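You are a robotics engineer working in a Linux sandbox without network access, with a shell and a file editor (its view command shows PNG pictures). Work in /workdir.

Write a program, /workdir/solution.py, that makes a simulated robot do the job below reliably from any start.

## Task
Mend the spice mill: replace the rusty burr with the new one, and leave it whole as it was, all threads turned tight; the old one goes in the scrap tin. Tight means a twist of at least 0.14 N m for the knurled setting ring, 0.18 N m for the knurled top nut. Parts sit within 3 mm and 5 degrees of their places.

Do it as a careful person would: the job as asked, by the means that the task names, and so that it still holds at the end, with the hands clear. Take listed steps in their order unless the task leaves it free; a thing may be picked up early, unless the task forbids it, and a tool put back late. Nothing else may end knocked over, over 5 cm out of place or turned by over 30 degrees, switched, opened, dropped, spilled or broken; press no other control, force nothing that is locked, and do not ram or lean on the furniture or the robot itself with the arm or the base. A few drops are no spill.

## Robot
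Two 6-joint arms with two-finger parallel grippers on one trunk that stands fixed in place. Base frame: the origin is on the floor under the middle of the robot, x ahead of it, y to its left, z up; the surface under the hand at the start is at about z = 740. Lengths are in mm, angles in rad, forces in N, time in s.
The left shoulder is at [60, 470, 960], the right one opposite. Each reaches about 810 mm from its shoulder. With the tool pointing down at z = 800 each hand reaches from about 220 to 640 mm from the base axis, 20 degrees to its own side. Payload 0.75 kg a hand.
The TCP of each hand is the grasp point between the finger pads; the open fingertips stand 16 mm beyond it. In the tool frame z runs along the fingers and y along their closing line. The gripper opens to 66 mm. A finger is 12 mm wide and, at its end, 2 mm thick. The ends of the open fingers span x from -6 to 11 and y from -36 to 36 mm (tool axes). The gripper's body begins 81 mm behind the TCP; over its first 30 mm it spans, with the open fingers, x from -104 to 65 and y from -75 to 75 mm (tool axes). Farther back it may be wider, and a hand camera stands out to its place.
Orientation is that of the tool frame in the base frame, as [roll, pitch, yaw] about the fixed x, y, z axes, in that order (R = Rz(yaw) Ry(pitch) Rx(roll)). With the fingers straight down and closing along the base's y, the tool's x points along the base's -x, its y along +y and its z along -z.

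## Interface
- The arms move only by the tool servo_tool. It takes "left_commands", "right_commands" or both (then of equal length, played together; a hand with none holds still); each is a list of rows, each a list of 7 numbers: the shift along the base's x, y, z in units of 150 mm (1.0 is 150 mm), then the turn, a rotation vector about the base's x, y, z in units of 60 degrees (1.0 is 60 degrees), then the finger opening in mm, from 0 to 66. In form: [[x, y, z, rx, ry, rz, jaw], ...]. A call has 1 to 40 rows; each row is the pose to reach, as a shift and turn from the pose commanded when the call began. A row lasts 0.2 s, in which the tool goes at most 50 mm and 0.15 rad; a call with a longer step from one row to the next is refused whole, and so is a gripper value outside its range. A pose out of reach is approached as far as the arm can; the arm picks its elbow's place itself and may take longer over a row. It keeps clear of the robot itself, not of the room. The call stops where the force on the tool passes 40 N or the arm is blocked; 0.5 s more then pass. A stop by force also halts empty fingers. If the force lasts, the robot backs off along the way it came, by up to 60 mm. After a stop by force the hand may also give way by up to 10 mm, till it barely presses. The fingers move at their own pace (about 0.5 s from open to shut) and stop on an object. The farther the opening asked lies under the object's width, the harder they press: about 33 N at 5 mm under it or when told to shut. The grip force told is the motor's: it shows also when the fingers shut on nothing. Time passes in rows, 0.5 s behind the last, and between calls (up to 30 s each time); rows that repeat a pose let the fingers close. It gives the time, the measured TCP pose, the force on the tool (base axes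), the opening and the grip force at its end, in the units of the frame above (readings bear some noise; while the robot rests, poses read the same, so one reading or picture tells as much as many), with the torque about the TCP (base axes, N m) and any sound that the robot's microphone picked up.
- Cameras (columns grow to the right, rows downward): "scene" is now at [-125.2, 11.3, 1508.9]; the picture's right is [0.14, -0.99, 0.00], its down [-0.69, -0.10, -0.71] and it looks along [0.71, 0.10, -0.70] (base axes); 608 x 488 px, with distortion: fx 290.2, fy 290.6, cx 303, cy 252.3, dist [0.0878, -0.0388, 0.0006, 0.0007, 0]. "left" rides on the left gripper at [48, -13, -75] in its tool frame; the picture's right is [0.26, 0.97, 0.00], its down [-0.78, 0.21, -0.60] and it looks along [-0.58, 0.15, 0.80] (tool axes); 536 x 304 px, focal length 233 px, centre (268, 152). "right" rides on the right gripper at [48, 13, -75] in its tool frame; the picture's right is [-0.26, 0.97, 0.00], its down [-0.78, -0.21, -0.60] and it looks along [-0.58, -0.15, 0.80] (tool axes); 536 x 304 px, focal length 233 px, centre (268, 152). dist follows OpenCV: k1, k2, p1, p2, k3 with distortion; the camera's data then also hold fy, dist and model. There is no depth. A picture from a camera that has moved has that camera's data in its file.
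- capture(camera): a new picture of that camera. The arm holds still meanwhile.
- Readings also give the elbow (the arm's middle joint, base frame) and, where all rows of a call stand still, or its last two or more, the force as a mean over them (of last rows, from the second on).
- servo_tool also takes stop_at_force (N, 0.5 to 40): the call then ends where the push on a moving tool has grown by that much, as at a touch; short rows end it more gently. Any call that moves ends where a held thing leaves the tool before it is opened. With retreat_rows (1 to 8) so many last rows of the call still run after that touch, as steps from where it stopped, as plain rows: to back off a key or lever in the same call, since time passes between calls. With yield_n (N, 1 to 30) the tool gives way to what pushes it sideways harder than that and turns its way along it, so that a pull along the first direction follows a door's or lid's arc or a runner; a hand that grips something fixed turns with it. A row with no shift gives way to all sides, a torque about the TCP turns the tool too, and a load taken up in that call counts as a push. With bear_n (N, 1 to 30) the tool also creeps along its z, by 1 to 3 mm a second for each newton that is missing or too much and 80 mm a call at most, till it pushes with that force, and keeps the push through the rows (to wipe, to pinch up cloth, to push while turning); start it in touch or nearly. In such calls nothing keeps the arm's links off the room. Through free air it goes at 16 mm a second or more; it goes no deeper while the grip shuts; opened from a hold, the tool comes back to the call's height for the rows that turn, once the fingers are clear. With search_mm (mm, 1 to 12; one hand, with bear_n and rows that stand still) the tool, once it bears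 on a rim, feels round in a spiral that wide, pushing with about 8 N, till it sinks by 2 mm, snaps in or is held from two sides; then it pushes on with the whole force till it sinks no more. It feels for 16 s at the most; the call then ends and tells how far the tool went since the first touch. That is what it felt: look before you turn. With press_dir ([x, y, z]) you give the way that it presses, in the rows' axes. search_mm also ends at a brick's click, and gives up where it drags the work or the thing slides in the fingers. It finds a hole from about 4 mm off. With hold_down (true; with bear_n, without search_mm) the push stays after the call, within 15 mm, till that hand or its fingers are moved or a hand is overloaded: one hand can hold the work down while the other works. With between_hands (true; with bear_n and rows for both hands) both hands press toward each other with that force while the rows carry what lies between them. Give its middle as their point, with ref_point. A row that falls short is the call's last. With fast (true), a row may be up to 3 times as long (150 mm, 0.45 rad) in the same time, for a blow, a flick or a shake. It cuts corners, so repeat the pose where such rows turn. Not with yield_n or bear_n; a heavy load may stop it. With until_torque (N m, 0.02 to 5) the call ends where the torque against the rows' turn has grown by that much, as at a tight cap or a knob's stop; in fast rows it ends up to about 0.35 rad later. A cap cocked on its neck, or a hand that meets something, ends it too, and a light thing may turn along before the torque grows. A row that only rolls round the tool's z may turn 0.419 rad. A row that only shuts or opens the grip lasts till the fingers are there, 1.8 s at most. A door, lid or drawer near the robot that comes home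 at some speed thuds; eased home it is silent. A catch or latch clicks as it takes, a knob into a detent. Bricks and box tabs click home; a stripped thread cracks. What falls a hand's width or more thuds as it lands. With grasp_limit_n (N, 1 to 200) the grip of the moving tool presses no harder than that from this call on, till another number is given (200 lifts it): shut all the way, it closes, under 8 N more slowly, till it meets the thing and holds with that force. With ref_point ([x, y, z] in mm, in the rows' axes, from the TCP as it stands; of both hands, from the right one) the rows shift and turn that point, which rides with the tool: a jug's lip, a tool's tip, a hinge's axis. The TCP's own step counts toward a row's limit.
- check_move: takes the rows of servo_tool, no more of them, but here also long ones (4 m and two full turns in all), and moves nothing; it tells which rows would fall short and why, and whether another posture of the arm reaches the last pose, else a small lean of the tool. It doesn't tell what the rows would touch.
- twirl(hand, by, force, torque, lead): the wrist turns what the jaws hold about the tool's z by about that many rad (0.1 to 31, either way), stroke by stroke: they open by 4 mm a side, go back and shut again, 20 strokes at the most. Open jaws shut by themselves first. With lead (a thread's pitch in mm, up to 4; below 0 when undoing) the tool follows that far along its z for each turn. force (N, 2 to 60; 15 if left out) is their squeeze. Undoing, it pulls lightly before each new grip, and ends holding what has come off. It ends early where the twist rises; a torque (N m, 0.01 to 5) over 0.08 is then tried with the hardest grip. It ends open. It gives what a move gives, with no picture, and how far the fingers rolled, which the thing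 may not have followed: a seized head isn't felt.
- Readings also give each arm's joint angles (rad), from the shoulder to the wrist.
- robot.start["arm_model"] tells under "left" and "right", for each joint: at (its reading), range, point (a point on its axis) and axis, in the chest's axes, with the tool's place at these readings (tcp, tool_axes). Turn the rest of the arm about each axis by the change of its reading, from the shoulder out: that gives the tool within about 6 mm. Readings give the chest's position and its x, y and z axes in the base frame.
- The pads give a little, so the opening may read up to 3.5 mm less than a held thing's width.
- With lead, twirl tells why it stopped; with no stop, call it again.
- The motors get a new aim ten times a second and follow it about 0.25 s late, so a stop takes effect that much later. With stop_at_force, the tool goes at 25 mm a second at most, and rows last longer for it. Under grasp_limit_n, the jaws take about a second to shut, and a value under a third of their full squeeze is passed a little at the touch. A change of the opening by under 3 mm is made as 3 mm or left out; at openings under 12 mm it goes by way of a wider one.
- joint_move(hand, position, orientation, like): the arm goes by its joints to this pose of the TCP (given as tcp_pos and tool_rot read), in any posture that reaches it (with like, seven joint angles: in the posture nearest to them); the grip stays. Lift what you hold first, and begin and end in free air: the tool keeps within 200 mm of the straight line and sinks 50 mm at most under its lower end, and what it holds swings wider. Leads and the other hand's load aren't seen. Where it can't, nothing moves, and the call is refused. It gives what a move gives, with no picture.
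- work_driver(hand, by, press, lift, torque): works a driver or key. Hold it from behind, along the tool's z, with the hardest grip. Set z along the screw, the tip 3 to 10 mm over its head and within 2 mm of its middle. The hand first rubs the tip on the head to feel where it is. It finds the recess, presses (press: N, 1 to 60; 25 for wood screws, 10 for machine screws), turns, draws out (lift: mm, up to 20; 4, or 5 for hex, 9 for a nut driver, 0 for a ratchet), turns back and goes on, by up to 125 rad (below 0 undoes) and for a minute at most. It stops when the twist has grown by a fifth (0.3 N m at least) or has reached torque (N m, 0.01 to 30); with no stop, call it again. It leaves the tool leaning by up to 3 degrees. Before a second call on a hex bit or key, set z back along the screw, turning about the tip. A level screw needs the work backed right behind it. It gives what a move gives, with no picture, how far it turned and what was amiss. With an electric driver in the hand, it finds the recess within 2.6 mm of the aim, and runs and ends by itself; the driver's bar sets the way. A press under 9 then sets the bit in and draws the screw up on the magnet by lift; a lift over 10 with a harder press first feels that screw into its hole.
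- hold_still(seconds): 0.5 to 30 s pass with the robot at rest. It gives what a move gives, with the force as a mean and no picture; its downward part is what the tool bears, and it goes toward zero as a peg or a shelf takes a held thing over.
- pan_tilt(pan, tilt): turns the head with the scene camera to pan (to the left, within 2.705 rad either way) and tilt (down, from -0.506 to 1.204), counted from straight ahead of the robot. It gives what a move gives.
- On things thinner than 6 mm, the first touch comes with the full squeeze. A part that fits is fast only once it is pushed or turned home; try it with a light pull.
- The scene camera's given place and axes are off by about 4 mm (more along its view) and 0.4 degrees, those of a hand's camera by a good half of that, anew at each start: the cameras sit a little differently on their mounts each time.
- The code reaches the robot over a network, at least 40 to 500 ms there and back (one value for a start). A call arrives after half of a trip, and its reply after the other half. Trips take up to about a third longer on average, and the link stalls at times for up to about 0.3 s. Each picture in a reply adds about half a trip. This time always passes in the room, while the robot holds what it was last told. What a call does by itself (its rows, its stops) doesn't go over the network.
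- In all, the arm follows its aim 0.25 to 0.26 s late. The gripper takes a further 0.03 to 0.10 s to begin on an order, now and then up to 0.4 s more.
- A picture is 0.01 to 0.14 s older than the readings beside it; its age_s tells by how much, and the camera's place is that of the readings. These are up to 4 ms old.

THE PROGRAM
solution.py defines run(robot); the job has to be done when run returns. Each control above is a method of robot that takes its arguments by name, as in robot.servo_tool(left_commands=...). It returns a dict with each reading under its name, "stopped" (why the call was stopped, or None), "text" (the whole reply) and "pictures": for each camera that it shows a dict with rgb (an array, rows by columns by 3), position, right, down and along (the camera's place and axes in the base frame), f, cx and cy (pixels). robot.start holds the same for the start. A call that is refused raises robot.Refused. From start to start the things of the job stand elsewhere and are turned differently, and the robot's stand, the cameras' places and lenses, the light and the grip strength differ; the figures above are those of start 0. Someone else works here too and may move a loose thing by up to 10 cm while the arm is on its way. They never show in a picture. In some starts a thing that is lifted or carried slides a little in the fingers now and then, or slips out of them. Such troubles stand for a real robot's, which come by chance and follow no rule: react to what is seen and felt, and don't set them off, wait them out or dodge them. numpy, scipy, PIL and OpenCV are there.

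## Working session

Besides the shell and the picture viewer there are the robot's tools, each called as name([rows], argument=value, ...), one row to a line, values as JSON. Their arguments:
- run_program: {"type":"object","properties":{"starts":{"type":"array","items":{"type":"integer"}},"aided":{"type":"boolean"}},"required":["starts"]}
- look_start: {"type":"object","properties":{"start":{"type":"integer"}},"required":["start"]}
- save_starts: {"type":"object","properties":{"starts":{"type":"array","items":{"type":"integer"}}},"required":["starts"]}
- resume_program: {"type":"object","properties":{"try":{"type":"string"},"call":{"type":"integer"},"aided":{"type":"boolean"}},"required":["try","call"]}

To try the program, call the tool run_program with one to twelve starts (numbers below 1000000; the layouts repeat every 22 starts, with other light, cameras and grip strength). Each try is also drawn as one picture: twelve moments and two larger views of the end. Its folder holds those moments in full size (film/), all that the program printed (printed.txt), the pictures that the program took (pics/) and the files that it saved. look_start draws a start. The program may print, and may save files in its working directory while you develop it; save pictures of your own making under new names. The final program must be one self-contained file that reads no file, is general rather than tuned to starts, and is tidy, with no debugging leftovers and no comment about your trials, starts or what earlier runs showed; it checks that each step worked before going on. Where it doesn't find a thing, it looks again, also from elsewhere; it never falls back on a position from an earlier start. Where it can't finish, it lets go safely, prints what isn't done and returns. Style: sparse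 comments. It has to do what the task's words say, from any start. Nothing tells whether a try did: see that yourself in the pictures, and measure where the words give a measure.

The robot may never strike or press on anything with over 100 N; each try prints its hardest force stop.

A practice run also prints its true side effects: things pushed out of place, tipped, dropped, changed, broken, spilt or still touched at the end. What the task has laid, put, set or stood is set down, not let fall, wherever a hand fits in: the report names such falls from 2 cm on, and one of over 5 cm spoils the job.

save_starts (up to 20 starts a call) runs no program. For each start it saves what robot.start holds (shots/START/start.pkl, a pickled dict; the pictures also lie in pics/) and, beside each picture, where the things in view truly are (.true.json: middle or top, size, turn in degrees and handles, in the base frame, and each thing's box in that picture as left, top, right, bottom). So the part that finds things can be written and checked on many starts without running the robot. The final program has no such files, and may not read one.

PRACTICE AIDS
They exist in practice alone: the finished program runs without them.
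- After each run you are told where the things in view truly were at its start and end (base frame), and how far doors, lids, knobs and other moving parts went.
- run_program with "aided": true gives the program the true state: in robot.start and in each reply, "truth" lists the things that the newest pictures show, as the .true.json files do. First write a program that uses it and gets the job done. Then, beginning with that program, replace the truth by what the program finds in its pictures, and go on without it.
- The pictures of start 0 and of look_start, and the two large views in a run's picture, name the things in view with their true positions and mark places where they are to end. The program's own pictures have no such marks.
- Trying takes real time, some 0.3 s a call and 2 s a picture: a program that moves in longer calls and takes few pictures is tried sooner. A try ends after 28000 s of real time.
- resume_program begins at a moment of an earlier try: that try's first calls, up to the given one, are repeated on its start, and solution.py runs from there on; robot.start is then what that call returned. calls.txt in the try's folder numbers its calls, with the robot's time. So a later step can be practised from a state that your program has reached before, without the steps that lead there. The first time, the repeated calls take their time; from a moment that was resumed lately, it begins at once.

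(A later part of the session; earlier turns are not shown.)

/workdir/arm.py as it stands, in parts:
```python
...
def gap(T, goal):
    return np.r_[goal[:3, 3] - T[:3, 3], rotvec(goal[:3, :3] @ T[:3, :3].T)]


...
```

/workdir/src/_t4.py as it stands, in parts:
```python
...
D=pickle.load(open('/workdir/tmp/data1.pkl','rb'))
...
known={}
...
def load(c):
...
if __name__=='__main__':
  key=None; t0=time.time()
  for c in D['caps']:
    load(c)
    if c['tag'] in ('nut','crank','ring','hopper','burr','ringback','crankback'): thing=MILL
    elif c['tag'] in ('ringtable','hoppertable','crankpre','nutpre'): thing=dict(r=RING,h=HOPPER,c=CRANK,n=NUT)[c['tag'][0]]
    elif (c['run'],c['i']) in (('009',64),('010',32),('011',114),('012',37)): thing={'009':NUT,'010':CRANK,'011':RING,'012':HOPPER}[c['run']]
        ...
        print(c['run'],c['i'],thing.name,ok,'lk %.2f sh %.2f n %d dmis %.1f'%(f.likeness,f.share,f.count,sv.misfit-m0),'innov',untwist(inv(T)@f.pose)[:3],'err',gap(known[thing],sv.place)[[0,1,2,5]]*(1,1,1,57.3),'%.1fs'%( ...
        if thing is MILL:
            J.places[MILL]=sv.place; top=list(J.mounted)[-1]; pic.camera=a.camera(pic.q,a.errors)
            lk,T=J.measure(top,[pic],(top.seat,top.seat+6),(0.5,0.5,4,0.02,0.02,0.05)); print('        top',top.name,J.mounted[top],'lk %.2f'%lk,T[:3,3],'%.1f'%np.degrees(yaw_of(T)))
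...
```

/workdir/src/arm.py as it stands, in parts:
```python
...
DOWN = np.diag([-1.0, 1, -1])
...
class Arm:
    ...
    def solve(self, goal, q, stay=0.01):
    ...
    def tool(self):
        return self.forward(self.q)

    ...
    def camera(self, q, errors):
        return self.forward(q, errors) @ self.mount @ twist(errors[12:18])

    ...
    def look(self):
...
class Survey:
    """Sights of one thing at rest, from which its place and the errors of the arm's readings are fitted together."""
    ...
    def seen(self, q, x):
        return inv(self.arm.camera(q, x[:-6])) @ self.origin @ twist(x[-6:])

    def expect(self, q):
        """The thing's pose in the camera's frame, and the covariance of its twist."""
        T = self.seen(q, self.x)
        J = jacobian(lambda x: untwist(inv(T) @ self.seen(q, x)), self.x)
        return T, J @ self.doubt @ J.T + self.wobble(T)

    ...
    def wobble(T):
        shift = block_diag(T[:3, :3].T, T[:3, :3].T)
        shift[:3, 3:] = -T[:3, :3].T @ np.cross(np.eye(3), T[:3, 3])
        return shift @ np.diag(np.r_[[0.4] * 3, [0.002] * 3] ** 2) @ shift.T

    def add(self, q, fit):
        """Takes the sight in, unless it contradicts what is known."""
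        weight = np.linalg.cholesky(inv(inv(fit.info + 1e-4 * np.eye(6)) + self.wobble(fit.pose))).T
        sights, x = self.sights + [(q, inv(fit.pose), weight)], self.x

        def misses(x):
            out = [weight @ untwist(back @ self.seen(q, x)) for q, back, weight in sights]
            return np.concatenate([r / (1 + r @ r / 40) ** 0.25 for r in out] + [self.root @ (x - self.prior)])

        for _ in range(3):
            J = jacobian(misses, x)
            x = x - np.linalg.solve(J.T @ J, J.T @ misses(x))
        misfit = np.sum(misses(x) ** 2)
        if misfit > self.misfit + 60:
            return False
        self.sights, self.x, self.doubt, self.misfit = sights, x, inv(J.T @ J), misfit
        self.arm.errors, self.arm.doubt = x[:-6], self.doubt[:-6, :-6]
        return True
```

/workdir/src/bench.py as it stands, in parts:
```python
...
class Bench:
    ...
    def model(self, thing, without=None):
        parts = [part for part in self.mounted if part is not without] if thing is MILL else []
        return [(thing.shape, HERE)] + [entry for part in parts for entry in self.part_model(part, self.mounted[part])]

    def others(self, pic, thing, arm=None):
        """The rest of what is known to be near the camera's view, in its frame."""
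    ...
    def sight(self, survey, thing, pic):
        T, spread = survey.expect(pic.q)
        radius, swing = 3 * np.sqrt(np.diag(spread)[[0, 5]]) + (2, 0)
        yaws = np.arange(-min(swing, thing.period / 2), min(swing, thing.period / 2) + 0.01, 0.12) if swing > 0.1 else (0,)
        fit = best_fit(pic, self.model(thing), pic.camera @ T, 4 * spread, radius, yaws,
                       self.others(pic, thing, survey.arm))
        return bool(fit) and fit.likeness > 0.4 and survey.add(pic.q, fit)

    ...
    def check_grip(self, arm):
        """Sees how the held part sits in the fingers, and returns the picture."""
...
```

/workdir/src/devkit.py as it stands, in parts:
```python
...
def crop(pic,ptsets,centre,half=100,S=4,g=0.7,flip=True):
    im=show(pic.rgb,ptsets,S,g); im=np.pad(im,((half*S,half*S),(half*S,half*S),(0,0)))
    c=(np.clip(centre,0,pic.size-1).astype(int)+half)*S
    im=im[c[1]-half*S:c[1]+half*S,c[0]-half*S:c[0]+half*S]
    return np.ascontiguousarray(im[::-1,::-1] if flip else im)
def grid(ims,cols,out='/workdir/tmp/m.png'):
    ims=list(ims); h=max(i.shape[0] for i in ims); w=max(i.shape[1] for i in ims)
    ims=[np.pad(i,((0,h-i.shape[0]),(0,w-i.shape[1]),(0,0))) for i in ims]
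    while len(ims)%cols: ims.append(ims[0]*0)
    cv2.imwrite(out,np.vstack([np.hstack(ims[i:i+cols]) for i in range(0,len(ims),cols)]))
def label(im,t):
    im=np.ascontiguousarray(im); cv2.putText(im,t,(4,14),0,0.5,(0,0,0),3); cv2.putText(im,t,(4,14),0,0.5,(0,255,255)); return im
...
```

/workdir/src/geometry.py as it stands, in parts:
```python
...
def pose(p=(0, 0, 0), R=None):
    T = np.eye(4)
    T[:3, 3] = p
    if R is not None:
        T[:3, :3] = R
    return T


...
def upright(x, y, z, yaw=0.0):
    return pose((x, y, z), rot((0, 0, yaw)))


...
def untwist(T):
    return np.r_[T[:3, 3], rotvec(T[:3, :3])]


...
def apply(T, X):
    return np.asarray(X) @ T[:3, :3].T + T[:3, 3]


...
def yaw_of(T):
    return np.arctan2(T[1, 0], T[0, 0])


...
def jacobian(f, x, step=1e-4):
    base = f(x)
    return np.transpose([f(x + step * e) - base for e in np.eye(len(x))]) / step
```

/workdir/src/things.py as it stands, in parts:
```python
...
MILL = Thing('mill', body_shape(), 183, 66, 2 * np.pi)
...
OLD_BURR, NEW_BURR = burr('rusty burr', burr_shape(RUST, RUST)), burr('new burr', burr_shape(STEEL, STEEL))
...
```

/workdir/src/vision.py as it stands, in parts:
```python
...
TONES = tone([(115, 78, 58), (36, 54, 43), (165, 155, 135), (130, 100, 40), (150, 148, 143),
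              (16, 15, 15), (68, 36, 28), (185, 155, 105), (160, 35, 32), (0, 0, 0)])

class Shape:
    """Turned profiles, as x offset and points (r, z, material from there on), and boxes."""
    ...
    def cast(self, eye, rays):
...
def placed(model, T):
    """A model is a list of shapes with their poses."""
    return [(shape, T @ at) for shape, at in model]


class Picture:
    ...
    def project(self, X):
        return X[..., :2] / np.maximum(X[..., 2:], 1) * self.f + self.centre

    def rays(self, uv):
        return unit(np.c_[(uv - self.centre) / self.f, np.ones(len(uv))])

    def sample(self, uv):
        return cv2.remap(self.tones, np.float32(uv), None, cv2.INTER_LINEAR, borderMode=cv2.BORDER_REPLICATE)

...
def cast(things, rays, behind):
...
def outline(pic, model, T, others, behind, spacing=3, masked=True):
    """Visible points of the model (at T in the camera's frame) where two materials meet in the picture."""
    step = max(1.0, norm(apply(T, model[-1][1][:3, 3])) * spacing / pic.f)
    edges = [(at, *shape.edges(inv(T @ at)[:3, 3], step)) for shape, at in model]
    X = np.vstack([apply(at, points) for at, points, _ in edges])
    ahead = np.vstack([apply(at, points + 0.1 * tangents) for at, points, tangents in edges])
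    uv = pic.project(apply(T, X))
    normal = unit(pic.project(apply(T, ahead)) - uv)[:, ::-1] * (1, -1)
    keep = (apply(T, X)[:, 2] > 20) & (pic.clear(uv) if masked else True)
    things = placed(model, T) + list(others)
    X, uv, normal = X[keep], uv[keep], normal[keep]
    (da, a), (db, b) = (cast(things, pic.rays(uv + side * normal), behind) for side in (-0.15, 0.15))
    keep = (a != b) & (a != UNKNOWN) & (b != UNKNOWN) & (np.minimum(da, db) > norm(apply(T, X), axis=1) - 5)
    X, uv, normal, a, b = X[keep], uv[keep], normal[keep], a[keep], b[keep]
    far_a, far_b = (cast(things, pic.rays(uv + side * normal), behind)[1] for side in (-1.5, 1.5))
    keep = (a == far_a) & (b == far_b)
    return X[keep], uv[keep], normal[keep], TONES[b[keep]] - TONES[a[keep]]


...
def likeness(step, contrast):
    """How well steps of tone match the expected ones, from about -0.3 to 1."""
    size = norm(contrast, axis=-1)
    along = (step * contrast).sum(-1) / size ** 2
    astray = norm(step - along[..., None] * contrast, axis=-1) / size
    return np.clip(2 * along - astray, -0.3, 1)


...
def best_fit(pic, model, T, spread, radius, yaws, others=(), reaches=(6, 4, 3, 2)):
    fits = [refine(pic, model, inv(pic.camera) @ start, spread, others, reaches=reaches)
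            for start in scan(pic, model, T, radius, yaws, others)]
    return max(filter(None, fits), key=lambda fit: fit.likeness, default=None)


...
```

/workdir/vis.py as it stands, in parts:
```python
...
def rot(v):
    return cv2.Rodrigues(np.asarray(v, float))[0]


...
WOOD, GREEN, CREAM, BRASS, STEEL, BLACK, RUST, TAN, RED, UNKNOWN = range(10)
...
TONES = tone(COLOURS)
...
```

```bash
cd /workdir/src; python3 - <<'E'
s=open('_t4.py').read()
s=s.replace("thing=MILL\n","thing=MILL if a.tool[2,3]>900 and norm(gap(a.tool,known[MILL])[:2])<150 else dict(n=NUT,c=CRANK)[c['tag'][0]]\n")
s=s.replace("  for c in D['caps']:\n","  for c in sorted(D['caps'],key=lambda c:(c['run'],c['tag'])!=('009','crank')):\n")
open('_t4.py','w').write(s)
E
python3 _t4.py
```

```text
009 77 mill False lk 0.59 sh 0.79 n 512 dmis 0.0 innov [-2.01 -9.25  5.34] err [0. 0. 0. 0.] 2.2s
        top crank 146.5 lk 0.54 [ -1.27   1.53 148.12] 5.3
009 79 mill False lk 0.59 sh 0.78 n 633 dmis 0.0 innov [ -0.35 -11.04   3.63] err [0. 0. 0. 0.] 2.0s
        top crank 146.5 lk 0.30 [ -0.45   0.31 152.84] 10.1
009 81 mill False lk 0.52 sh 0.75 n 575 dmis 0.0 innov [ -6.67 -10.61  -3.88] err [0. 0. 0. 0.] 2.0s
        top crank 146.5 lk -0.00 [  0.06  -0.02 156.61] 3.2
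009 83 mill False lk 0.53 sh 0.75 n 552 dmis 0.0 innov [-6.44 -9.26  1.08] err [0. 0. 0. 0.] 1.8s
        top crank 146.5 lk 0.36 [ -0.07   0.21 152.22] 7.4
009 85 mill False lk 0.47 sh 0.72 n 548 dmis 0.0 innov [-4.09 -4.88  5.34] err [0. 0. 0. 0.] 2.0s
        top crank 146.5 lk 0.40 [ -0.02   0.68 151.08] 1.8
009 64 top nut True lk 0.62 sh 0.74 n 68 dmis 2.1 innov [ 0.28  4.94 -1.83] err [ 0.06 -0.01  0.    0.  ] 0.2s
009 66 top nut True lk 0.53 sh 0.66 n 82 dmis 4.1 innov [1.16 1.08 2.8 ] err [0.06 0.   0.01 0.  ] 0.1s
009 68 top nut True lk 0.65 sh 0.83 n 70 dmis 5.0 innov [-4.89 -2.69 -1.69] err [ 0.05 -0.    0.01  0.  ] 0.1s
009 70 top nut True lk 0.55 sh 0.70 n 77 dmis 3.7 innov [-0.8  -1.67  0.8 ] err [ 0.1  -0.01  0.01 -0.  ] 0.1s
009 72 top nut True lk 0.71 sh 0.87 n 87 dmis 4.2 innov [ 2.96 -0.34  1.42] err [0.06 0.01 0.   0.01] 0.2s
009 74 top nut True lk 0.62 sh 0.82 n 93 dmis 4.0 innov [-2.13 -0.34  1.96] err [ 0.15 -0.02  0.01  0.01] 0.2s
010 32 crank True lk 0.75 sh 0.91 n 117 dmis 22.9 innov [3.67 0.12 9.26] err [ 2.14 -1.16  0.21  0.05] 0.1s
010 34 crank True lk 0.92 sh 0.98 n 100 dmis 6.9 innov [-2.08 -2.6   1.99] err [ 0.86 -0.85  0.22  0.2 ] 0.1s
010 36 crank True lk 0.88 sh 0.99 n 112 dmis 2.9 innov [ 0.32 -1.1   2.04] err [ 0.73 -0.84  0.25  0.27] 0.1s
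010 38 crank True lk 0.70 sh 0.80 n 102 dmis 0.2 innov [-0.74  0.05  0.46] err [ 0.68 -0.74  0.25  0.26] 0.1s
010 40 crank True lk 0.96 sh 0.97 n 104 dmis 11.6 innov [ 0.2  -2.29  0.63] err [ 0.14 -0.78  0.29  0.32] 0.2s
010 42 crank True lk 0.98 sh 0.98 n 104 dmis 12.6 innov [-0.89 -2.61  0.53] err [-0.23 -0.98  0.3   0.25] 0.2s
010 45 mill True lk 0.61 sh 0.77 n 527 dmis 6.5 innov [-0.48  2.12 -1.61] err [-0.22  1.47 -0.08  0.31] 0.3s
        top setting ring 138 lk 0.75 [  0.29   0.25 135.87] -0.0
010 47 mill True lk 0.59 sh 0.76 n 673 dmis 2.7 innov [ 0.45 -0.41 -0.38] err [-0.3   1.06 -0.07  0.35] 0.3s
        top setting ring 138 lk 0.52 [ -0.46  -0.62 138.42] 0.0
010 49 mill True lk 0.43 sh 0.69 n 665 dmis 3.4 innov [ 0.63 -1.3  -0.23] err [-0.43  1.15 -0.08  0.31] 0.3s
        top setting ring 138 lk 0.33 [  0.16   0.04 136.89] 0.0
010 51 mill True lk 0.58 sh 0.77 n 637 dmis 4.0 innov [-1.04 -0.07  0.45] err [-0.37  1.51 -0.05  0.2 ] 0.3s
        top setting ring 138 lk 0.76 [ -0.27   0.02 137.11] -0.0
010 53 mill True lk 0.54 sh 0.76 n 555 dmis 5.5 innov [-0.15  1.46  0.  ] err [-0.09  1.48 -0.09  0.12] 0.4s
        top setting ring 138 lk 0.36 [ -0.71   0.31 138.33] -0.0
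011 114 setting ring True lk 0.66 sh 0.87 n 112 dmis 0.3 innov [ 0.97  2.39 -0.16] err [-1.85  0.82 -0.01 -0.  ] 0.1s
011 116 setting ring True lk 0.72 sh 0.76 n 133 dmis 0.3 innov [0.11 0.05 0.4 ] err [-1.85  0.94  0.01 -0.  ] 0.1s
011 118 setting ring True lk 0.66 sh 0.83 n 132 dmis 1.8 innov [-0.64 -0.51 -0.15] err [-1.71  0.73 -0.01  0.  ] 0.1s
011 120 setting ring True lk 0.65 sh 0.74 n 127 dmis 2.5 innov [ 0.87 -0.11  0.79] err [-1.7   0.9  -0.01  0.  ] 0.1s
011 123 mill True lk 0.47 sh 0.62 n 366 dmis 1.3 innov [ 1.26  0.85 -0.17] err [ 0.26  0.55 -0.1   1.1 ] 0.2s
        top hopper 82 lk 0.53 [ 0.18 -0.21 82.03] 0.7
011 125 mill True lk 0.46 sh 0.64 n 477 dmis 0.4 innov [0.09 0.15 0.05] err [ 0.34  0.51 -0.09  1.1 ] 0.3s
        top hopper 82 lk 0.51 [ 0.37 -0.05 82.05] 0.2
011 127 mill True lk 0.40 sh 0.62 n 498 dmis 6.3 innov [-0.68 -1.12  0.18] err [-0.04  0.77 -0.05  1.13] 0.3s
        top hopper 82 lk 0.39 [-0.06 -0.45 81.97] 0.0
011 129 mill True lk 0.44 sh 0.67 n 505 dmis 4.3 innov [-1.31 -0.55  0.38] err [-0.1   1.03 -0.02  1.14] 0.3s
        top hopper 82 lk 0.44 [-0.53 -0.32 82.15] -1.4
011 131 mill True lk 0.41 sh 0.58 n 419 dmis 2.6 innov [0.11 0.55 0.14] err [ 0.04  1.05 -0.04  1.04] 0.3s
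        top hopper 82 lk 0.41 [ 0.77  0.24 81.55] -2.5
012 37 hopper True lk 0.89 sh 0.98 n 329 dmis 1.3 innov [-0.04  2.47  0.19] err [-1.4   1.35 -0.01  0.01] 0.1s
012 40 hopper True lk 0.72 sh 0.86 n 382 dmis 1.5 innov [ 0.32 -0.17  0.67] err [-1.27  1.4   0.02  0.05] 0.2s
012 42 hopper True lk 0.80 sh 0.91 n 397 dmis 1.9 innov [0.1  0.54 0.3 ] err [-1.25  1.59  0.03  0.06] 0.2s
012 45 mill True lk 0.80 sh 0.93 n 240 dmis 1.9 innov [-0.4  -1.01  1.39] err [-0.93  1.45  0.03  1.04] 0.1s
        top rusty burr 70 lk 0.44 [ 0.58 -0.28 71.54] 0.0
012 47 mill True lk 0.83 sh 0.92 n 293 dmis 14.2 innov [ 0.83  1.08 -1.13] err [-0.7   1.01 -0.06  1.07] 0.2s
        top rusty burr 70 lk 0.74 [ 0.42 -0.09 71.43] 0.0Traceback (most recent call last):
  File "/workdir/src/_t4.py", line 33, in <module>
    if c['tag'] in ('nut','crank','ring','hopper','burr','ringback','crankback'): thing=MILL if a.tool[2,3]>900 and norm(gap(a.tool,known[MILL])[:2])<150 else dict(n=NUT,c=CRANK)[c['tag'][0]]
                                                                                                                                                               ~~~~~~~~~~~~~~~~~~~^^^^^^^^^^^^^
KeyError: 'b'
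```

```bash
cd /workdir/src; python3 - <<'E'
s=open('arm.py').read()
a=s.index("        def misses(x):\n            out = [weight"); b=s.index("        if misfit > self.misfit")
s=s[:a]+'''        def misses(x):
            out = [weight @ untwist(back @ self.seen(q, x)) for q, back, weight in sights]
            return np.concatenate(out + [self.root @ (x - self.prior)])

        for _ in range(3):
            J = jacobian(misses, x)
            x = x - np.linalg.solve(J.T @ J, J.T @ misses(x))
        misfit = np.sum(misses(x) ** 2)
'''+s[b:]
open('arm.py','w').write(s)
s=open('_t4.py').read()
s=s.replace("a.tool[2,3]>900 and norm(gap(a.tool,known[MILL])[:2])<150 else","c['tag'] not in('nut','crank') or a.tool[2,3]>900 and norm(gap(a.tool,known[MILL])[:2])<150 else")
s=s.replace("        if thing is MILL:\n","""        X,uv,n,con=outline(pic,J.model(thing),f.pose,J.others(pic,thing),WOOD); things=placed(J.model(thing),f.pose)+J.others(pic,thing)
        ma,mb=(cast(things,pic.rays(uv+sd*n),WOOD)[1] for sd in(-.15,.15)); sides=pic.sample(uv[:,None]+np.array([-1.5,1.5])[None,:,None]*n[:,None])
        for i in range(len(X)):
            k=(thing.name,min(ma[i],mb[i]),max(ma[i],mb[i])); sg=1 if ma[i]<mb[i] else -1
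            ST.setdefault(k,[]).append(np.r_[sg*(sides[i,1]-sides[i,0]),likeness(sides[i,1]-sides[i,0],con[i])])
        if thing is MILL:\n""")
s=s.replace("  key=None;","  ST={}; key=None;")
s+="""  MN='WOOD GREEN CREAM BRASS STEEL BLACK RUST TAN RED'.split()
  for k,v in sorted(ST.items()):
    v=np.array(v)
    if len(v)>30: print(k[0],MN[k[1]],MN[k[2]],len(v),'model',TONES[k[2]]-TONES[k[1]],'seen',np.median(v[:,:3],0),'sd',v[:,:3].std(0),'lk %.2f'%v[:,3].mean())
"""
open('_t4.py','w').write(s)
E
python3 _t4.py | grep -v "^01[01]" | cut -c1-170
```

```text
009 77 mill True lk 0.59 sh 0.79 n 512 dmis 6.4 innov [-2.01 -9.25  5.34] err [-0.04 -0.02  0.    1.  ] 2.0s
        top crank 146.5 lk 0.58 [ -0.66   0.85 153.48] -0.7
009 79 mill False lk 0.59 sh 0.78 n 638 dmis 0.0 innov [ 4.69 -2.42 -0.14] err [-0.04 -0.02  0.    1.  ] 0.3s
        top crank 146.5 lk 0.16 [  0.01  -0.04 151.  ] 3.2
009 81 mill True lk 0.51 sh 0.75 n 586 dmis 38.8 innov [ 1.98 -3.58 -1.47] err [-0.16 -0.02  0.04  2.18] 0.3s
        top crank 146.5 lk 0.52 [ -0.05   0.04 152.41] 7.4
009 83 mill True lk 0.51 sh 0.72 n 515 dmis 6.4 innov [ 0.91  0.04 -1.56] err [-0.18  0.02  0.05  1.84] 0.3s
        top crank 146.5 lk 0.79 [ -0.31   0.37 151.7 ] 2.3
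009 85 mill True lk 0.48 sh 0.75 n 541 dmis 9.3 innov [1.29 2.74 0.17] err [-0.16 -0.03  0.05  2.  ] 0.3s
        top crank 146.5 lk 0.48 [  0.03   1.3  153.22] -2.1
009 64 top nut True lk 0.62 sh 0.76 n 66 dmis 12.8 innov [-1.06 -7.42 -6.94] err [ 2.76 -2.21 -0.14 -0.  ] 0.1s
009 66 top nut True lk 0.50 sh 0.65 n 75 dmis 0.7 innov [-0.55 -0.02 -0.45] err [ 2.64 -2.49 -0.15 -0.  ] 0.1s
009 68 top nut True lk 0.64 sh 0.80 n 71 dmis 6.3 innov [-1.53  0.2  -2.16] err [ 2.09 -2.53 -0.18  0.  ] 0.1s
009 70 top nut True lk 0.55 sh 0.70 n 80 dmis 4.6 innov [-0.79 -1.21  0.69] err [ 2.15 -2.61 -0.17  0.  ] 0.1s
009 72 top nut True lk 0.71 sh 0.89 n 87 dmis 6.1 innov [-1.53 -5.46  2.22] err [-0.35 -1.28 -0.13  0.  ] 0.2s
009 74 top nut True lk 0.62 sh 0.81 n 93 dmis 7.6 innov [-3.24 -0.17  1.33] err [ 1.33 -1.33 -0.11  0.  ] 0.2s
        top setting ring 138 lk 0.76 [  0.28   0.19 135.71] -0.0
        top setting ring 138 lk 0.53 [ -0.5   -0.68 138.41] 0.0
        top setting ring 138 lk 0.33 [  0.     0.07 136.7 ] -0.0
        top setting ring 138 lk 0.76 [ -0.23  -0.01 136.84] -0.0
        top setting ring 138 lk 0.36 [ -0.66   0.33 138.4 ] -0.0
        top hopper 82 lk 0.53 [ 0.21 -0.22 81.99] 0.6
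        top hopper 82 lk 0.51 [ 0.38  0.   82.09] 0.2
        top hopper 82 lk 0.39 [-0.13 -0.28 81.98] 0.0
        top hopper 82 lk 0.44 [-0.52 -0.41 82.06] -0.8
        top hopper 82 lk 0.41 [ 0.74  0.17 81.57] -2.8
012 37 hopper True lk 0.89 sh 0.98 n 330 dmis 1.4 innov [-0.15  1.29  0.33] err [-0.89  0.69  0.   -0.08] 0.1s
012 40 hopper True lk 0.72 sh 0.86 n 382 dmis 1.5 innov [ 0.37 -0.2   0.68] err [-0.74  0.75  0.02 -0.04] 0.2s
012 42 hopper True lk 0.80 sh 0.91 n 397 dmis 2.5 innov [0.02 0.51 0.28] err [-0.73  0.91  0.04 -0.03] 0.2s
012 45 mill True lk 0.80 sh 0.93 n 240 dmis 1.7 innov [-0.6  -0.96  1.25] err [-0.86  1.    0.03  1.02] 0.1s
        top rusty burr 70 lk 0.46 [ 0.59 -0.29 71.54] 0.0
012 47 mill True lk 0.83 sh 0.92 n 293 dmis 16.2 innov [ 0.8   1.31 -1.11] err [-0.47  0.63 -0.07  1.07] 0.2s
        top rusty burr 70 lk 0.74 [ 0.36 -0.08 71.46] 0.0
012 49 mill True lk 0.74 sh 0.92 n 306 dmis 14.8 innov [-0.24  0.12 -0.83] err [-0.51  0.72 -0.13  1.06] 0.2s
        top rusty burr 70 lk 0.50 [ 0.24 -0.03 69.53] 0.0
012 51 mill True lk 0.78 sh 0.88 n 327 dmis 14.9 innov [-0.31  1.04  0.  ] err [-0.36  0.97 -0.15  1.05] 0.2s
        top rusty burr 70 lk 0.50 [-0.29  0.24 70.36] -0.0
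012 53 mill True lk 0.72 sh 0.93 n 271 dmis 10.1 innov [ 0.82  0.98 -0.2 ] err [-0.44  0.78 -0.2   1.06] 0.2s
        top rusty burr 70 lk 0.46 [-0.01  0.14 72.68] 0.0
012 55 mill True lk 0.73 sh 0.92 n 308 dmis 28.0 innov [2.18 0.04 0.14] err [-0.25  0.26 -0.19  1.04] 0.3s
        top rusty burr 70 lk 0.66 [ 0.65  0.48 69.1 ] -0.0
015 3 mill True lk 0.55 sh 0.81 n 495 dmis 4.3 innov [ 0.06  2.48 -0.57] err [-0.25 -0.15 -0.25  2.34] 0.3s
        top setting ring 138 lk 0.71 [  0.76   0.01 136.14] 0.0
015 6 crank True lk 0.70 sh 0.90 n 125 dmis 10.7 innov [2.32 0.72 4.54] err [ 0.88 -0.41  0.21  0.  ] 0.1s
015 22 mill True lk 0.41 sh 0.64 n 411 dmis 2.9 innov [-1.5   0.37 -1.86] err [-0.19  0.7  -0.34  1.38] 0.3s
        top crank 146.5 lk 0.48 [ -0.06  -0.14 157.56] -1.0
015 25 top nut True lk 0.53 sh 0.74 n 69 dmis 0.3 innov [-0.16 -0.88 -0.89] err [ 0.49 -0.35 -0.03  0.  ] 0.1s
[-0.82  3.69 -3.52  0.01 -0.    0.  ] [ 0.78  0.36 -0.31 -2.3  -0.54 -1.17] [0.21 3.11 4.7 ] [-3.48 -3.36 -2.11  0.02 10.61]
crank WOOD BLACK 762 model [-1.07 -0.73 -0.34] seen [-0.82 -0.27 -0.13] sd [0.37 0.19 0.08] lk 0.84
hopper WOOD GREEN 385 model [-0.45 -1.5  -0.1 ] seen [-0.43 -0.7   0.04] sd [0.36 0.17 0.08] lk 0.74
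hopper WOOD CREAM 216 model [ 0.52 -0.66 -0.16] seen [ 1.02 -0.32 -0.03] sd [0.6  0.2  0.12] lk 0.71
hopper GREEN CREAM 508 model [ 0.97  0.84 -0.06] seen [ 0.84  0.46 -0.11] sd [0.35 0.19 0.09] lk 0.89
mill WOOD GREEN 3235 model [-0.45 -1.5  -0.1 ] seen [-0.32 -0.68 -0.  ] sd [0.42 0.3  0.12] lk 0.65
mill WOOD CREAM 180 model [ 0.52 -0.66 -0.16] seen [ 0.09 -0.12 -0.02] sd [0.22 0.09 0.04] lk 0.33
mill GREEN CREAM 3404 model [ 0.97  0.84 -0.06] seen [ 0.74  0.3  -0.06] sd [0.5  0.25 0.11] lk 0.65
mill GREEN BRASS 222 model [0.53 1.25 0.8 ] seen [0.62 0.47 0.4 ] sd [0.51 0.2  0.19] lk 0.57
mill GREEN STEEL 386 model [ 0.93  0.73 -0.2 ] seen [ 0.53  0.3  -0.12] sd [0.23 0.19 0.05] lk 0.77
mill GREEN BLACK 66 model [-0.62  0.77 -0.24] seen [-0.35  0.07 -0.04] sd [0.32 0.21 0.11] lk 0.30
mill GREEN RUST 157 model [-0.06  1.83 -0.01] seen [-0.29  0.26 -0.05] sd [0.37 0.36 0.09] lk 0.19
mill GREEN TAN 83 model [0.96 1.09 0.26] seen [ 0.88  0.34 -0.01] sd [0.26 0.09 0.09] lk 0.77
mill CREAM BRASS 413 model [-0.44  0.42  0.86] seen [-0.08  0.17  0.28] sd [0.5  0.16 0.21] lk 0.33
mill CREAM STEEL 802 model [-0.04 -0.11 -0.14] seen [-1.07  0.04 -0.05] sd [0.51 0.2  0.12] lk -0.16
mill BRASS RUST 80 model [-0.59  0.57 -0.81] seen [-0.71  0.2  -0.24] sd [0.37 0.19 0.12] lk 0.59
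mill STEEL BLACK 703 model [-1.56  0.04 -0.05] seen [-0.75  0.07 -0.06] sd [0.62 0.32 0.13] lk 0.63
mill STEEL RUST 248 model [-0.99  1.1   0.19] seen [-0.72  0.55  0.03] sd [0.55 0.24 0.1 ] lk 0.77
mill BLACK RUST 693 model [0.57 1.06 0.23] seen [0.41 0.28 0.06] sd [0.48 0.25 0.09] lk 0.40
setting ring WOOD BRASS 212 model [ 0.08 -0.24  0.7 ] seen [ 0.22 -0.07  0.43] sd [0.3  0.11 0.11] lk 0.73
setting ring WOOD RUST 112 model [-0.51  0.33 -0.11] seen [-0.31  0.31  0.23] sd [0.23 0.16 0.22] lk 0.58
setting ring BRASS BLACK 73 model [-1.15 -0.49 -1.04] seen [-0.98 -0.03 -0.58] sd [0.28 0.24 0.21] lk 0.89
setting ring BRASS RUST 81 model [-0.59  0.57 -0.81] seen [-0.62  0.44 -0.15] sd [0.32 0.23 0.24] lk 0.69
top nut WOOD STEEL 246 model [ 0.49 -0.77 -0.3 ] seen [ 0.26 -0.32 -0.12] sd [0.31 0.14 0.09] lk 0.61
top nut WOOD RUST 183 model [-0.51  0.33 -0.11] seen [-0.24  0.12  0.07] sd [0.29 0.18 0.11] lk 0.42
top nut STEEL RUST 112 model [-0.99  1.1   0.19] seen [-0.66  0.5   0.26] sd [0.33 0.12 0.09] lk 0.85
```

```bash
cd /workdir/src; python3 - <<'E'
s=open('vision.py').read()
s=s.replace("""              (16, 15, 15), (68, 36, 28), (185, 155, 105), (160, 35, 32), (0, 0, 0)])""","""              (16, 15, 15), (68, 36, 28), (185, 155, 105), (160, 35, 32), (0, 0, 0)]) * (0.85, 0.5, 0.55)""")
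s=s.replace("keep = (a == far_a) & (b == far_b)","keep = (a == far_a) & (b == far_b) & (norm(TONES[b] - TONES[a], axis=1) > 0.25)")
open('vision.py','w').write(s)
E
cat > _t5.py <<'E'
from _t4 import *
import bench
S=[]
sv=Survey(a,known[MILL],(1,1,.3,.001,.001,.02)); sv.misfit=1e9
for c in D['caps']:
    load(c)
    if c['tag'] in ('ring','hopper','burr','ringback','crankback') or (c['run'],c['tag'])==('009','crank'):
        pic=a.look(); sv.misfit=1e9; n=len(sv.sights); J.sight(sv,MILL,pic)
        if len(sv.sights)>n: S.append(c)
for c,(q,back,w) in zip(S,sv.sights):
    T=sv.seen(q,sv.x); F=inv(back); r=w@untwist(back@T)
    cam=a.camera(q,sv.x[:-6]); g=gap(cam@T@pose((0,0,130)),cam@F@pose((0,0,130)))
    print(c['run'],c['i'],'j',q,'chi2 %.1f'%(r@r),'res',g[:3],g[3:]*1000)
print(a.errors[:6],np.degrees(a.errors[6:12]),a.errors[12:15],a.errors[15:]*1000); print(np.sqrt(np.diag(sv.doubt))*np.r_[[1]*3,[1000]*9,[1]*3,[1000]*5,[1]*6])
E
python3 _t5.py
```

```text
009 77 j [ 0.73  0.74  0.84  0.07  1.62 -0.04] chi2 97.2 res [ 0.15 -0.38 -0.1 ] [-2.53  0.61 67.95]
009 79 j [0.78 0.64 1.03 0.08 1.51 0.8 ] chi2 17.8 res [ 0.13 -0.25 -0.55] [ -0.26  -2.46 -21.7 ]
009 81 j [ 0.98  0.38  1.58 -0.41  0.97  1.22] chi2 4.6 res [ 0.21  0.43 -0.05] [  1.71   1.57 -13.13]
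009 83 j [ 0.74  0.23  1.68  0.08  0.97 -0.05] chi2 3.3 res [-0.19 -0.1  -0.01] [2.54 4.   0.18]
009 85 j [ 0.71  0.63  0.99  0.05  1.56 -0.77] chi2 10.8 res [-0.32 -0.01  0.15] [-1.3  -6.39  9.47]
010 45 j [ 0.73  0.71  0.93  0.05  1.53 -0.03] chi2 1.0 res [-0.04  0.1   0.09] [-2.89 -0.17 -3.8 ]
010 47 j [0.76 0.66 1.05 0.05 1.44 0.79] chi2 4.0 res [-0.12 -0.17 -0.25] [ -1.61   0.03 -10.72]
010 49 j [ 0.94  0.43  1.53 -0.45  0.94  1.24] chi2 9.7 res [ 0.38  0.3  -0.31] [  0.06   0.34 -17.12]
010 51 j [ 0.73  0.34  1.59  0.07  0.92 -0.06] chi2 2.3 res [-0.04 -0.07 -0.25] [ 1.39  2.59 -4.6 ]
010 53 j [ 0.72  0.67  1.01  0.04  1.48 -0.76] chi2 1.6 res [ 0.22  0.02 -0.06] [ 0.75 -1.67 -4.97]
011 123 j [ 0.74  0.69  0.92  0.05  1.54 -0.03] chi2 1.6 res [ 0.34 -0.36 -0.09] [-2.66  1.44 -3.12]
011 125 j [0.78 0.64 1.06 0.05 1.46 0.81] chi2 2.5 res [ 0.5  -0.53 -0.11] [-0.08 -0.08 -0.58]
011 127 j [ 0.98  0.41  1.57 -0.48  0.94  1.28] chi2 14.2 res [1.36 0.29 0.15] [ 0.21  2.33 -6.4 ]
011 129 j [ 0.74  0.29  1.66  0.07  0.9  -0.05] chi2 3.7 res [ 0.27 -0.28 -0.01] [ 2.02  2.79 -1.34]
011 131 j [ 0.71  0.63  1.03  0.05  1.48 -0.76] chi2 2.1 res [ 0.34 -0.37  0.17] [ 2.09 -0.84 -1.66]
012 45 j [ 0.75  0.62  1.    0.04  1.52 -0.02] chi2 15.9 res [-1.55  0.66  1.54] [-2.53 -2.45 -2.25]
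012 47 j [0.83 0.58 1.17 0.05 1.41 0.86] chi2 5.8 res [-1.25 -0.33  0.42] [ 0.74 -6.89 -4.38]
012 49 j [ 1.03  0.41  1.66 -0.52  0.89  1.39] chi2 10.9 res [-1.41  0.14  0.47] [  0.47 -11.43  -1.44]
012 51 j [ 0.73  0.27  1.9   0.1   0.58 -0.09] chi2 13.5 res [-1.15  1.3   0.87] [-5.83 -3.95  1.4 ]
012 53 j [ 0.69  0.55  1.18  0.05  1.42 -0.79] chi2 5.0 res [-0.21  0.56  0.05] [-7.8  -0.12 -3.38]
012 55 j [ 1.02  0.94  0.68 -0.34  1.64  1.85] chi2 31.5 res [-1.58 -2.61  0.48] [ 7.03 -3.32 -4.71]
015 3 j [0.73 0.73 0.81 0.05 1.6  0.25] chi2 13.3 res [0.15 1.32 0.07] [-1.46  1.01  9.68]
015 22 j [0.73 0.73 0.81 0.05 1.61 2.58] chi2 1.9 res [ 0.3   0.62 -0.02] [-0.82 -1.43 -2.14]
[ 2.4  -0.03 -6.17  0.   -0.01 -0.  ] [ 0.6   0.28 -0.39 -2.29 -0.29 -1.26] [0.31 3.08 4.19] [-4.53 -2.27 -1.3   4.54 22.36]
[ 3.56  3.54  2.14  2.97  3.07  7.16  8.53  5.03  3.16  1.35  3.1   5.53  0.31  0.5   0.58  1.04  3.08  4.01  3.32 10.82  0.99  0.99  0.3   0.    0.    0.01]
```

```bash
cd /workdir/src; cat > _v.py <<'E'
from _t4 import *
a.errors,a.doubt,M=pickle.load(open('/workdir/tmp/cal1.pkl','rb')); J.places[MILL]=M
ims=[]
sp=Shape(boxes=[(-13,13,-70,-36,14,34,GREEN)])
for c in D['caps']:
    load(c)
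    if c['tag']=='burr' or (c['run'],c['i']) in (('013',10),('013',12)):
        pic=a.look(); T=inv(pic.camera)@M
        X,uv,n,_=outline(pic,[(sp,np.eye(4))],T,[],WOOD)
        ims.append(label(crop(pic,[uv],pic.project(apply(T,(0,-20,50))),75,3,g=0.45),str(c['i'])))
grid(ims,4)
E
python3 _v.py
```

```text
(no output)
```

View /workdir/tmp/m.png

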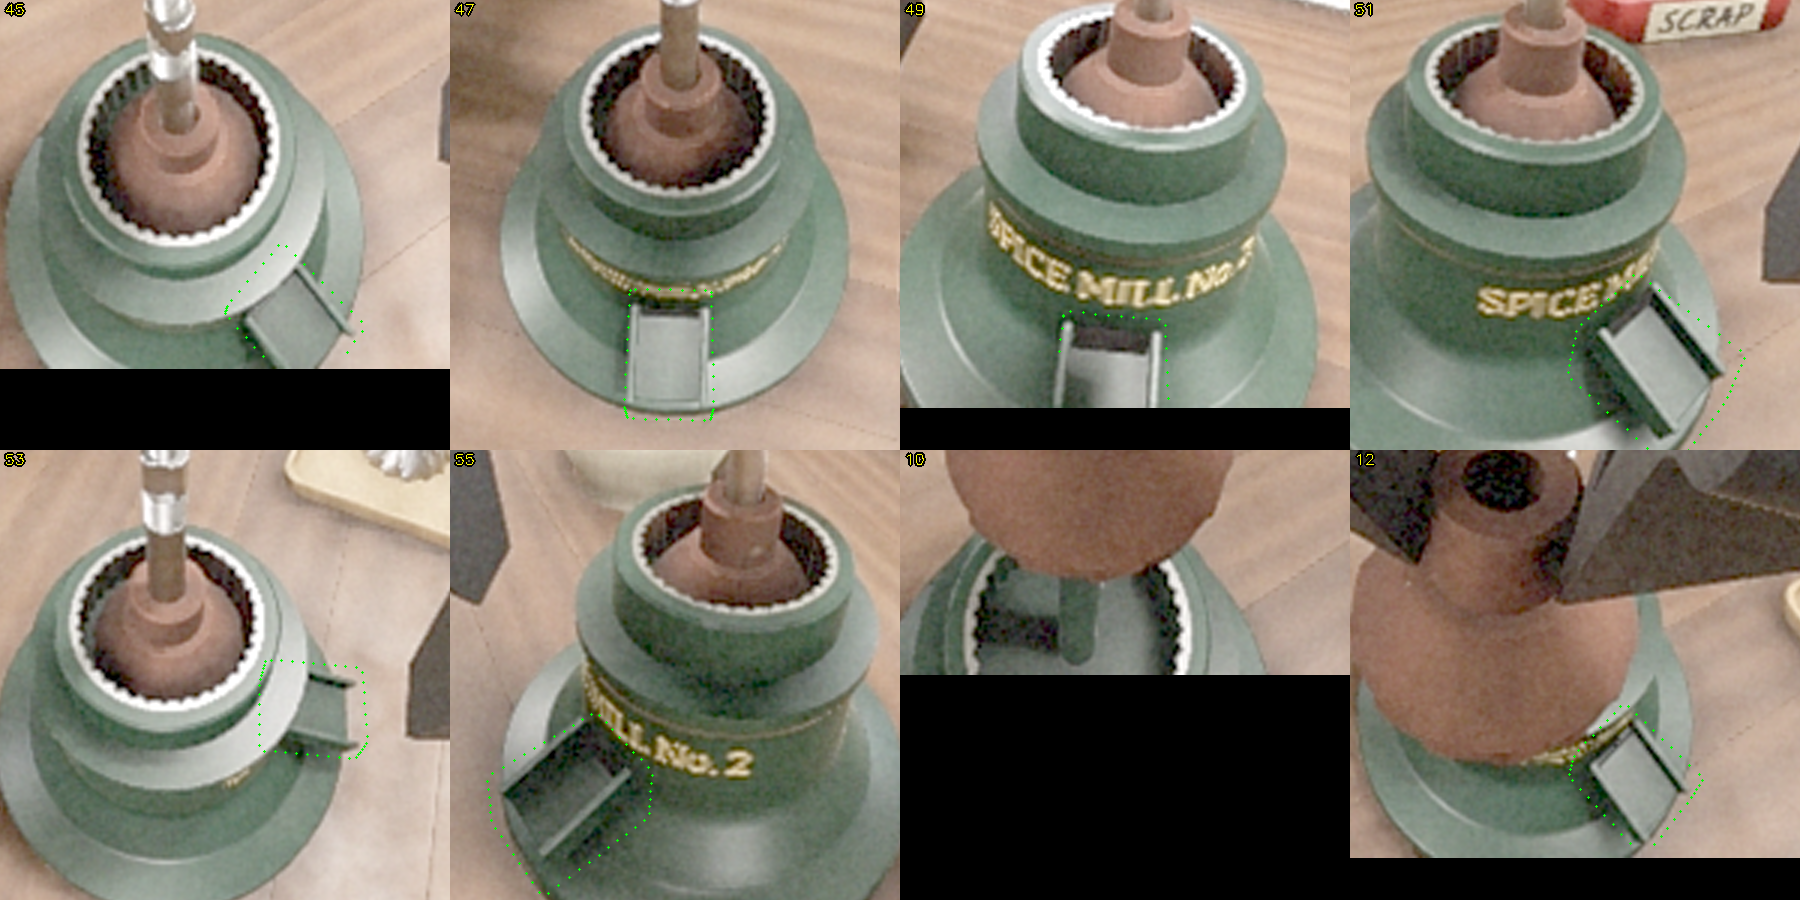

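```bash
cd /workdir/src; python3 - <<'E'
s=open('arm.py').read()
s=s.replace("return shift @ np.diag(np.r_[[0.4] * 3, [0.002] * 3] ** 2) @ shift.T","return shift @ np.diag(np.r_[[0.5] * 3, [0.0025] * 3] ** 2) @ shift.T + np.diag([0] * 5 + [0.02 ** 2])")
s=s.replace("self.misfit + 60","self.misfit + 100")
open('arm.py','w').write(s)
E
cat > _t6.py <<'E'
from _t4 import *
import bench
a.errors,a.doubt,M=pickle.load(open('/workdir/tmp/cal1.pkl','rb')); J.places[MILL]=M
ims=[]
for c in D['caps']:
    load(c)
    if a.held and ('held' in c['tag'] or (c['run'],c['i']) in (('009',53),('009',59),('010',25),('011',107),('012',30),('014',19),('013',72))):
        p=a.held; Gt=a.grip.copy(); lean=0.2 if p is OLD_BURR else 0
        yaw=yaw_of(known[p])-np.arctan2(-a.tool[1,0],-a.tool[0,0])
        G0=inv(pose(R=rot((0,-lean,0))@DOWN)@pose((0,0,-10)))@upright(0,0,10-p.grip,yaw); a.grip=G0.copy()
        lks=[]; of=bench.refine
        def rf(*x,**k): f=of(*x,**k); lks.append(f.likeness if f else -1); return f
        bench.refine=rf; t0=time.time(); pic=J.check_grip(a); bench.refine=of; t1=time.time()-t0
        g=gap(G0,a.grip)
        sv=Survey(a,M,(3,3,.3,.001,.001,.004)); T,sp=sv.expect(pic.q); f=best_fit(pic,J.model(MILL),pic.camera@T,4*sp,10,(0,),J.others(pic,MILL,a))
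        print(c['run'],c['i'],p.name,'z %.0f'%a.tool[2,3],'lk',np.array(lks),'G',g[:3],np.degrees(g[3:]),'true',gap(G0,Gt)[:3],'%.1fs'%t1,f and 'mill lk %.2f n %d'%(f.likeness,f.count),f and untwist(inv(T)@f.pose)[:3])
        Tc=inv(a.lens)@a.grip; X,uv,n,_=outline(pic,[(p.shape,np.eye(4))],Tc,J.others(pic,p,a),WOOD)
        ims.append(label(crop(pic,[uv],pic.project(Tc[:3,3]),75,2),'%s %d'%(c['run'],c['i'])))
grid(ims[:36],6)
E
python3 _t6.py
```

```text
009 53 top nut z 953 lk [0.52 0.17 0.51 0.49 0.06 0.18] G [-2.15  0.06 -0.69] [ 0.11  0.41 -0.  ] true [ 0.83 -0.89 -4.41] 0.2s mill lk 0.63 n 222 [ 2.14  0.18 -0.01]
009 59 top nut z 773 lk [ 0.47 -0.02  0.47  0.48 -0.02 -0.04] G [-2.51  0.34 -0.32] [ 0.28 -0.31 -0.  ] true [-1.55  0.68 -2.36] 0.2s None None
010 19 crank z 948 lk [0.63 0.63 0.62 0.56 0.44 0.51] G [-2.83  0.07  2.64] [0.03 0.17 0.89] true [-1.55 -1.2   4.81] 0.3s mill lk 0.71 n 262 [ 2.07 -0.24  0.42]
010 21 crank z 944 lk [0.71 0.51 0.71 0.6  0.44 0.51] G [-1.31  0.01 -2.81] [0.01 0.68 1.49] true [-2.23 -0.8   5.8 ] 0.3s mill lk 0.55 n 21 [-0.61  1.25 -0.  ]
010 23 crank z 900 lk [0.68 0.52 0.68 0.57 0.43 0.46] G [-1.55  0.24 -2.23] [0.02 0.61 1.79] true [-2.19 -0.65  5.9 ] 0.3s None None
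010 25 crank z 770 lk [0.37 0.29 0.4  0.37 0.3  0.18] G [-1.76  0.38 -1.61] [0.02 0.79 1.44] true [-1.61 -0.74  4.21] 0.3s None None
011 99 setting ring z 945 lk [ 0.4  -0.01  0.4   0.41 -0.05 -0.07] G [-2.28 -0.12  1.23] [ 0.29 -1.36 -0.  ] true [-0.76 -0.53 -1.22] 0.2s mill lk 0.51 n 170 [ 1.59 -0.67  0.29]
011 101 setting ring z 948 lk [ 0.32 -0.1   0.34  0.35  0.1  -0.08] G [-2.24  0.21  1.61] [ 0.17 -1.01  0.  ] true [-2.91 -0.05 -0.34] 0.2s mill lk 0.38 n 167 [ 0.79 -1.92 -0.52]
011 103 setting ring z 949 lk [ 0.33  0.34  0.33  0.33  0.02 -0.04] G [-2.61 -0.17  1.62] [ 0.28 -2.68  0.  ] true [-2.14  1.15 -0.64] 0.2s mill lk 0.69 n 192 [ 0.84 -1.64 -0.73]
011 105 setting ring z 900 lk [ 0.37  0.38  0.37  0.38 -0.09 -0.04] G [-2.92  0.2   2.41] [ 0.07 -2.44  0.  ] true [-3.    0.96  0.41] 0.2s None None
011 107 setting ring z 767 lk [ 0.63  0.3   0.63  0.63  0.08 -0.02] G [-1.25 -0.05  0.07] [-0.08  0.26 -0.  ] true [-2.61  0.28  0.87] 0.2s None None
012 17 hopper z 873 lk [0.74 0.73 0.26 0.26 0.74 0.73] G [ 0.74 -0.21  0.49] [0.36 0.86 0.13] true [ 0.39 -1.54  0.55] 0.5s mill lk 0.94 n 35 [ 2.29 -2.68  2.36]
012 19 hopper z 898 lk [0.71 0.7  0.31 0.31 0.71 0.7 ] G [ 0.55 -0.07  0.61] [0.02 0.46 0.77] true [ 0.4  -2.28 -0.5 ] 0.4s mill lk 0.65 n 39 [ 1.65 -1.61  2.53]
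012 21 hopper z 928 lk [0.74 0.38 0.34 0.33 0.74 0.74] G [ 0.6  -0.1   0.64] [0.09 0.49 0.61] true [ 0.21 -1.78 -0.03] 0.4s mill lk 0.89 n 51 [ 1.6  -0.88  0.27]
012 23 hopper z 968 lk [0.76 0.76 0.33 0.32 0.76 0.76] G [ 0.67 -0.14  0.59] [0.13 0.62 0.59] true [ 0.28 -0.73  0.09] 0.4s mill lk 0.93 n 51 [ 1.08 -1.26 -0.22]
012 25 hopper z 967 lk [0.78 0.78 0.4  0.4  0.78 0.78] G [ 0.61 -0.12  0.57] [ 0.09  0.53 -0.01] true [ 0.09 -1.    0.67] 0.4s mill lk 0.79 n 24 [ 0.19 -3.31  0.21]
012 28 hopper z 849 lk [0.73 0.73 0.46 0.46 0.73 0.73] G [ 0.54 -0.15  0.52] [0.12 0.48 0.8 ] true [-0.56 -1.77  1.22] 0.4s None None
012 30 hopper z 802 lk [0.78 0.78 0.43 0.43 0.79 0.78] G [ 0.53 -0.09  0.53] [0.03 0.43 0.64] true [-0.23 -2.03  1.71] 0.4s None None
013 6 rusty burr z 848 lk [ 0.19  0.31  0.27  0.47  0.21 -1.  ] G [-3.04 -0.05  4.03] [-0.03  0.04  0.  ] true [-0.85 -0.44 -0.91] 0.2s mill lk 0.81 n 113 [-0.23 -2.    1.37]
013 8 rusty burr z 894 lk [0.79 0.77 0.77 0.77 0.27 0.26] G [-0.22 -0.1   0.96] [ 0.26 -0.46 -0.  ] true [-1.26  0.5  -0.46] 0.2s mill lk 0.87 n 89 [-0.15 -2.04  2.17]
013 10 rusty burr z 955 lk [0.87 0.55 0.87 0.88 0.1  0.06] G [-2.71  0.27  3.4 ] [ 0.09  0.83 -0.  ] true [-3.2   0.49 -0.19] 0.2s mill lk 0.91 n 57 [-1.31 -1.72  3.24]
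013 12 rusty burr z 956 lk [0.93 0.32 0.93 0.93 0.26 0.25] G [-2.57  0.28  3.23] [ 0.12  0.95 -0.  ] true [-2.   -0.32  0.2 ] 0.2s mill lk 0.88 n 29 [-0.5  -1.84  0.38]
013 14 rusty burr z 946 lk [0.98 0.47 0.98 0.98 0.19 0.15] G [-2.63  0.28  3.03] [ 0.1   0.52 -0.  ] true [-4.13  0.31  0.02] 0.2s mill lk 0.81 n 54 [-0.45 -0.98 -0.37]
013 16 rusty burr z 958 lk [0.92 0.39 0.92 0.92 0.22 0.22] G [-2.88  0.22  3.25] [ 0.05  0.32 -0.  ] true [-4.06 -0.3  -0.48] 0.2s mill lk 1.00 n 35 [ 0.94 -0.8  -1.62]
013 72 rusty burr z 848 lk [ 0.02 -1.    0.1  -1.   -0.12 -1.  ] G [0. 0. 0.] [0. 0. 0.] true [-2.46 -0.43 -0.91] 0.1s mill lk 0.75 n 109 [-0.68 -1.38  1.24]
014 13 hopper z 967 lk [0.61 0.61 0.28 0.61 0.61 0.61] G [-0.18  0.06 -0.42] [-0.12  0.07 -0.07] true [ 1.2  -1.01 -0.9 ] 0.5s mill lk 0.94 n 46 [0.33 0.08 0.5 ]
014 15 hopper z 923 lk [0.61 0.61 0.24 0.61 0.61 0.6 ] G [-0.02 -0.03 -0.39] [-0.01  0.31 -0.09] true [ 0.12 -1.62 -0.36] 0.4s mill lk 0.72 n 34 [-0.52  0.88 -0.2 ]
014 19 hopper z 868 lk [ 0.47 -0.03  0.08  0.01  0.37  0.08] G [-0.31 -0.13 -5.58] [ 0.01  1.78 -0.25] true [-0.9  -1.45 -6.62] 0.4s mill lk 0.29 n 62 [2.61 0.34 8.03]
015 11 crank z 756 lk [0.67 0.36 0.64 0.51 0.45 0.41] G [-0.87 -0.49 -4.97] [-0.04  1.26 -0.18] true [-0.93 -0.84 -3.33] 0.3s None None
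015 13 crank z 943 lk [0.96 0.75 0.96 0.78 0.58 0.52] G [-1.15 -0.22 -4.17] [-0.02  2.22 -0.02] true [-0.52 -1.1  -3.77] 0.2s None None
015 15 crank z 935 lk [0.83 0.67 0.79 0.68 0.63 0.49] G [-1.8   0.09 -3.02] [ 0.05  1.41 -0.15] true [ 0.31 -1.67 -4.55] 0.2s mill lk 0.68 n 262 [ 0.51  1.06 -0.13]
015 29 top nut z 758 lk [0.66 0.65 0.03 0.66 0.66 0.4 ] G [ 0.77 -0.04  0.88] [ 0.03 -0.47 -0.  ] true [ 1.86 -0.6  -0.46] 0.2s None None
015 31 top nut z 948 lk [ 0.85  0.83  0.04  0.83  0.86 -0.05] G [0.94 0.1  0.09] [-0.13 -1.07  0.  ] true [ 0.08 -0.27 -1.55] 0.2s None None
015 33 top nut z 943 lk [0.43 0.39 0.08 0.36 0.11 0.86] G [ 3.33 -0.45  4.74] [-0.18 -0.4  -0.  ] true [ 0.16 -1.04 -1.1 ] 0.2s mill lk 0.65 n 303 [1.54 0.87 0.16]
015 35 top nut z 941 lk [ 0.36  0.27 -0.04  0.34  0.36  0.31] G [ 1.31 -0.14 -0.24] [ 0.04 -0.13 -0.  ] true [ 3.43 -0.8  -1.42] 0.2s mill lk 0.64 n 249 [-0.34  0.5  -0.34]
```

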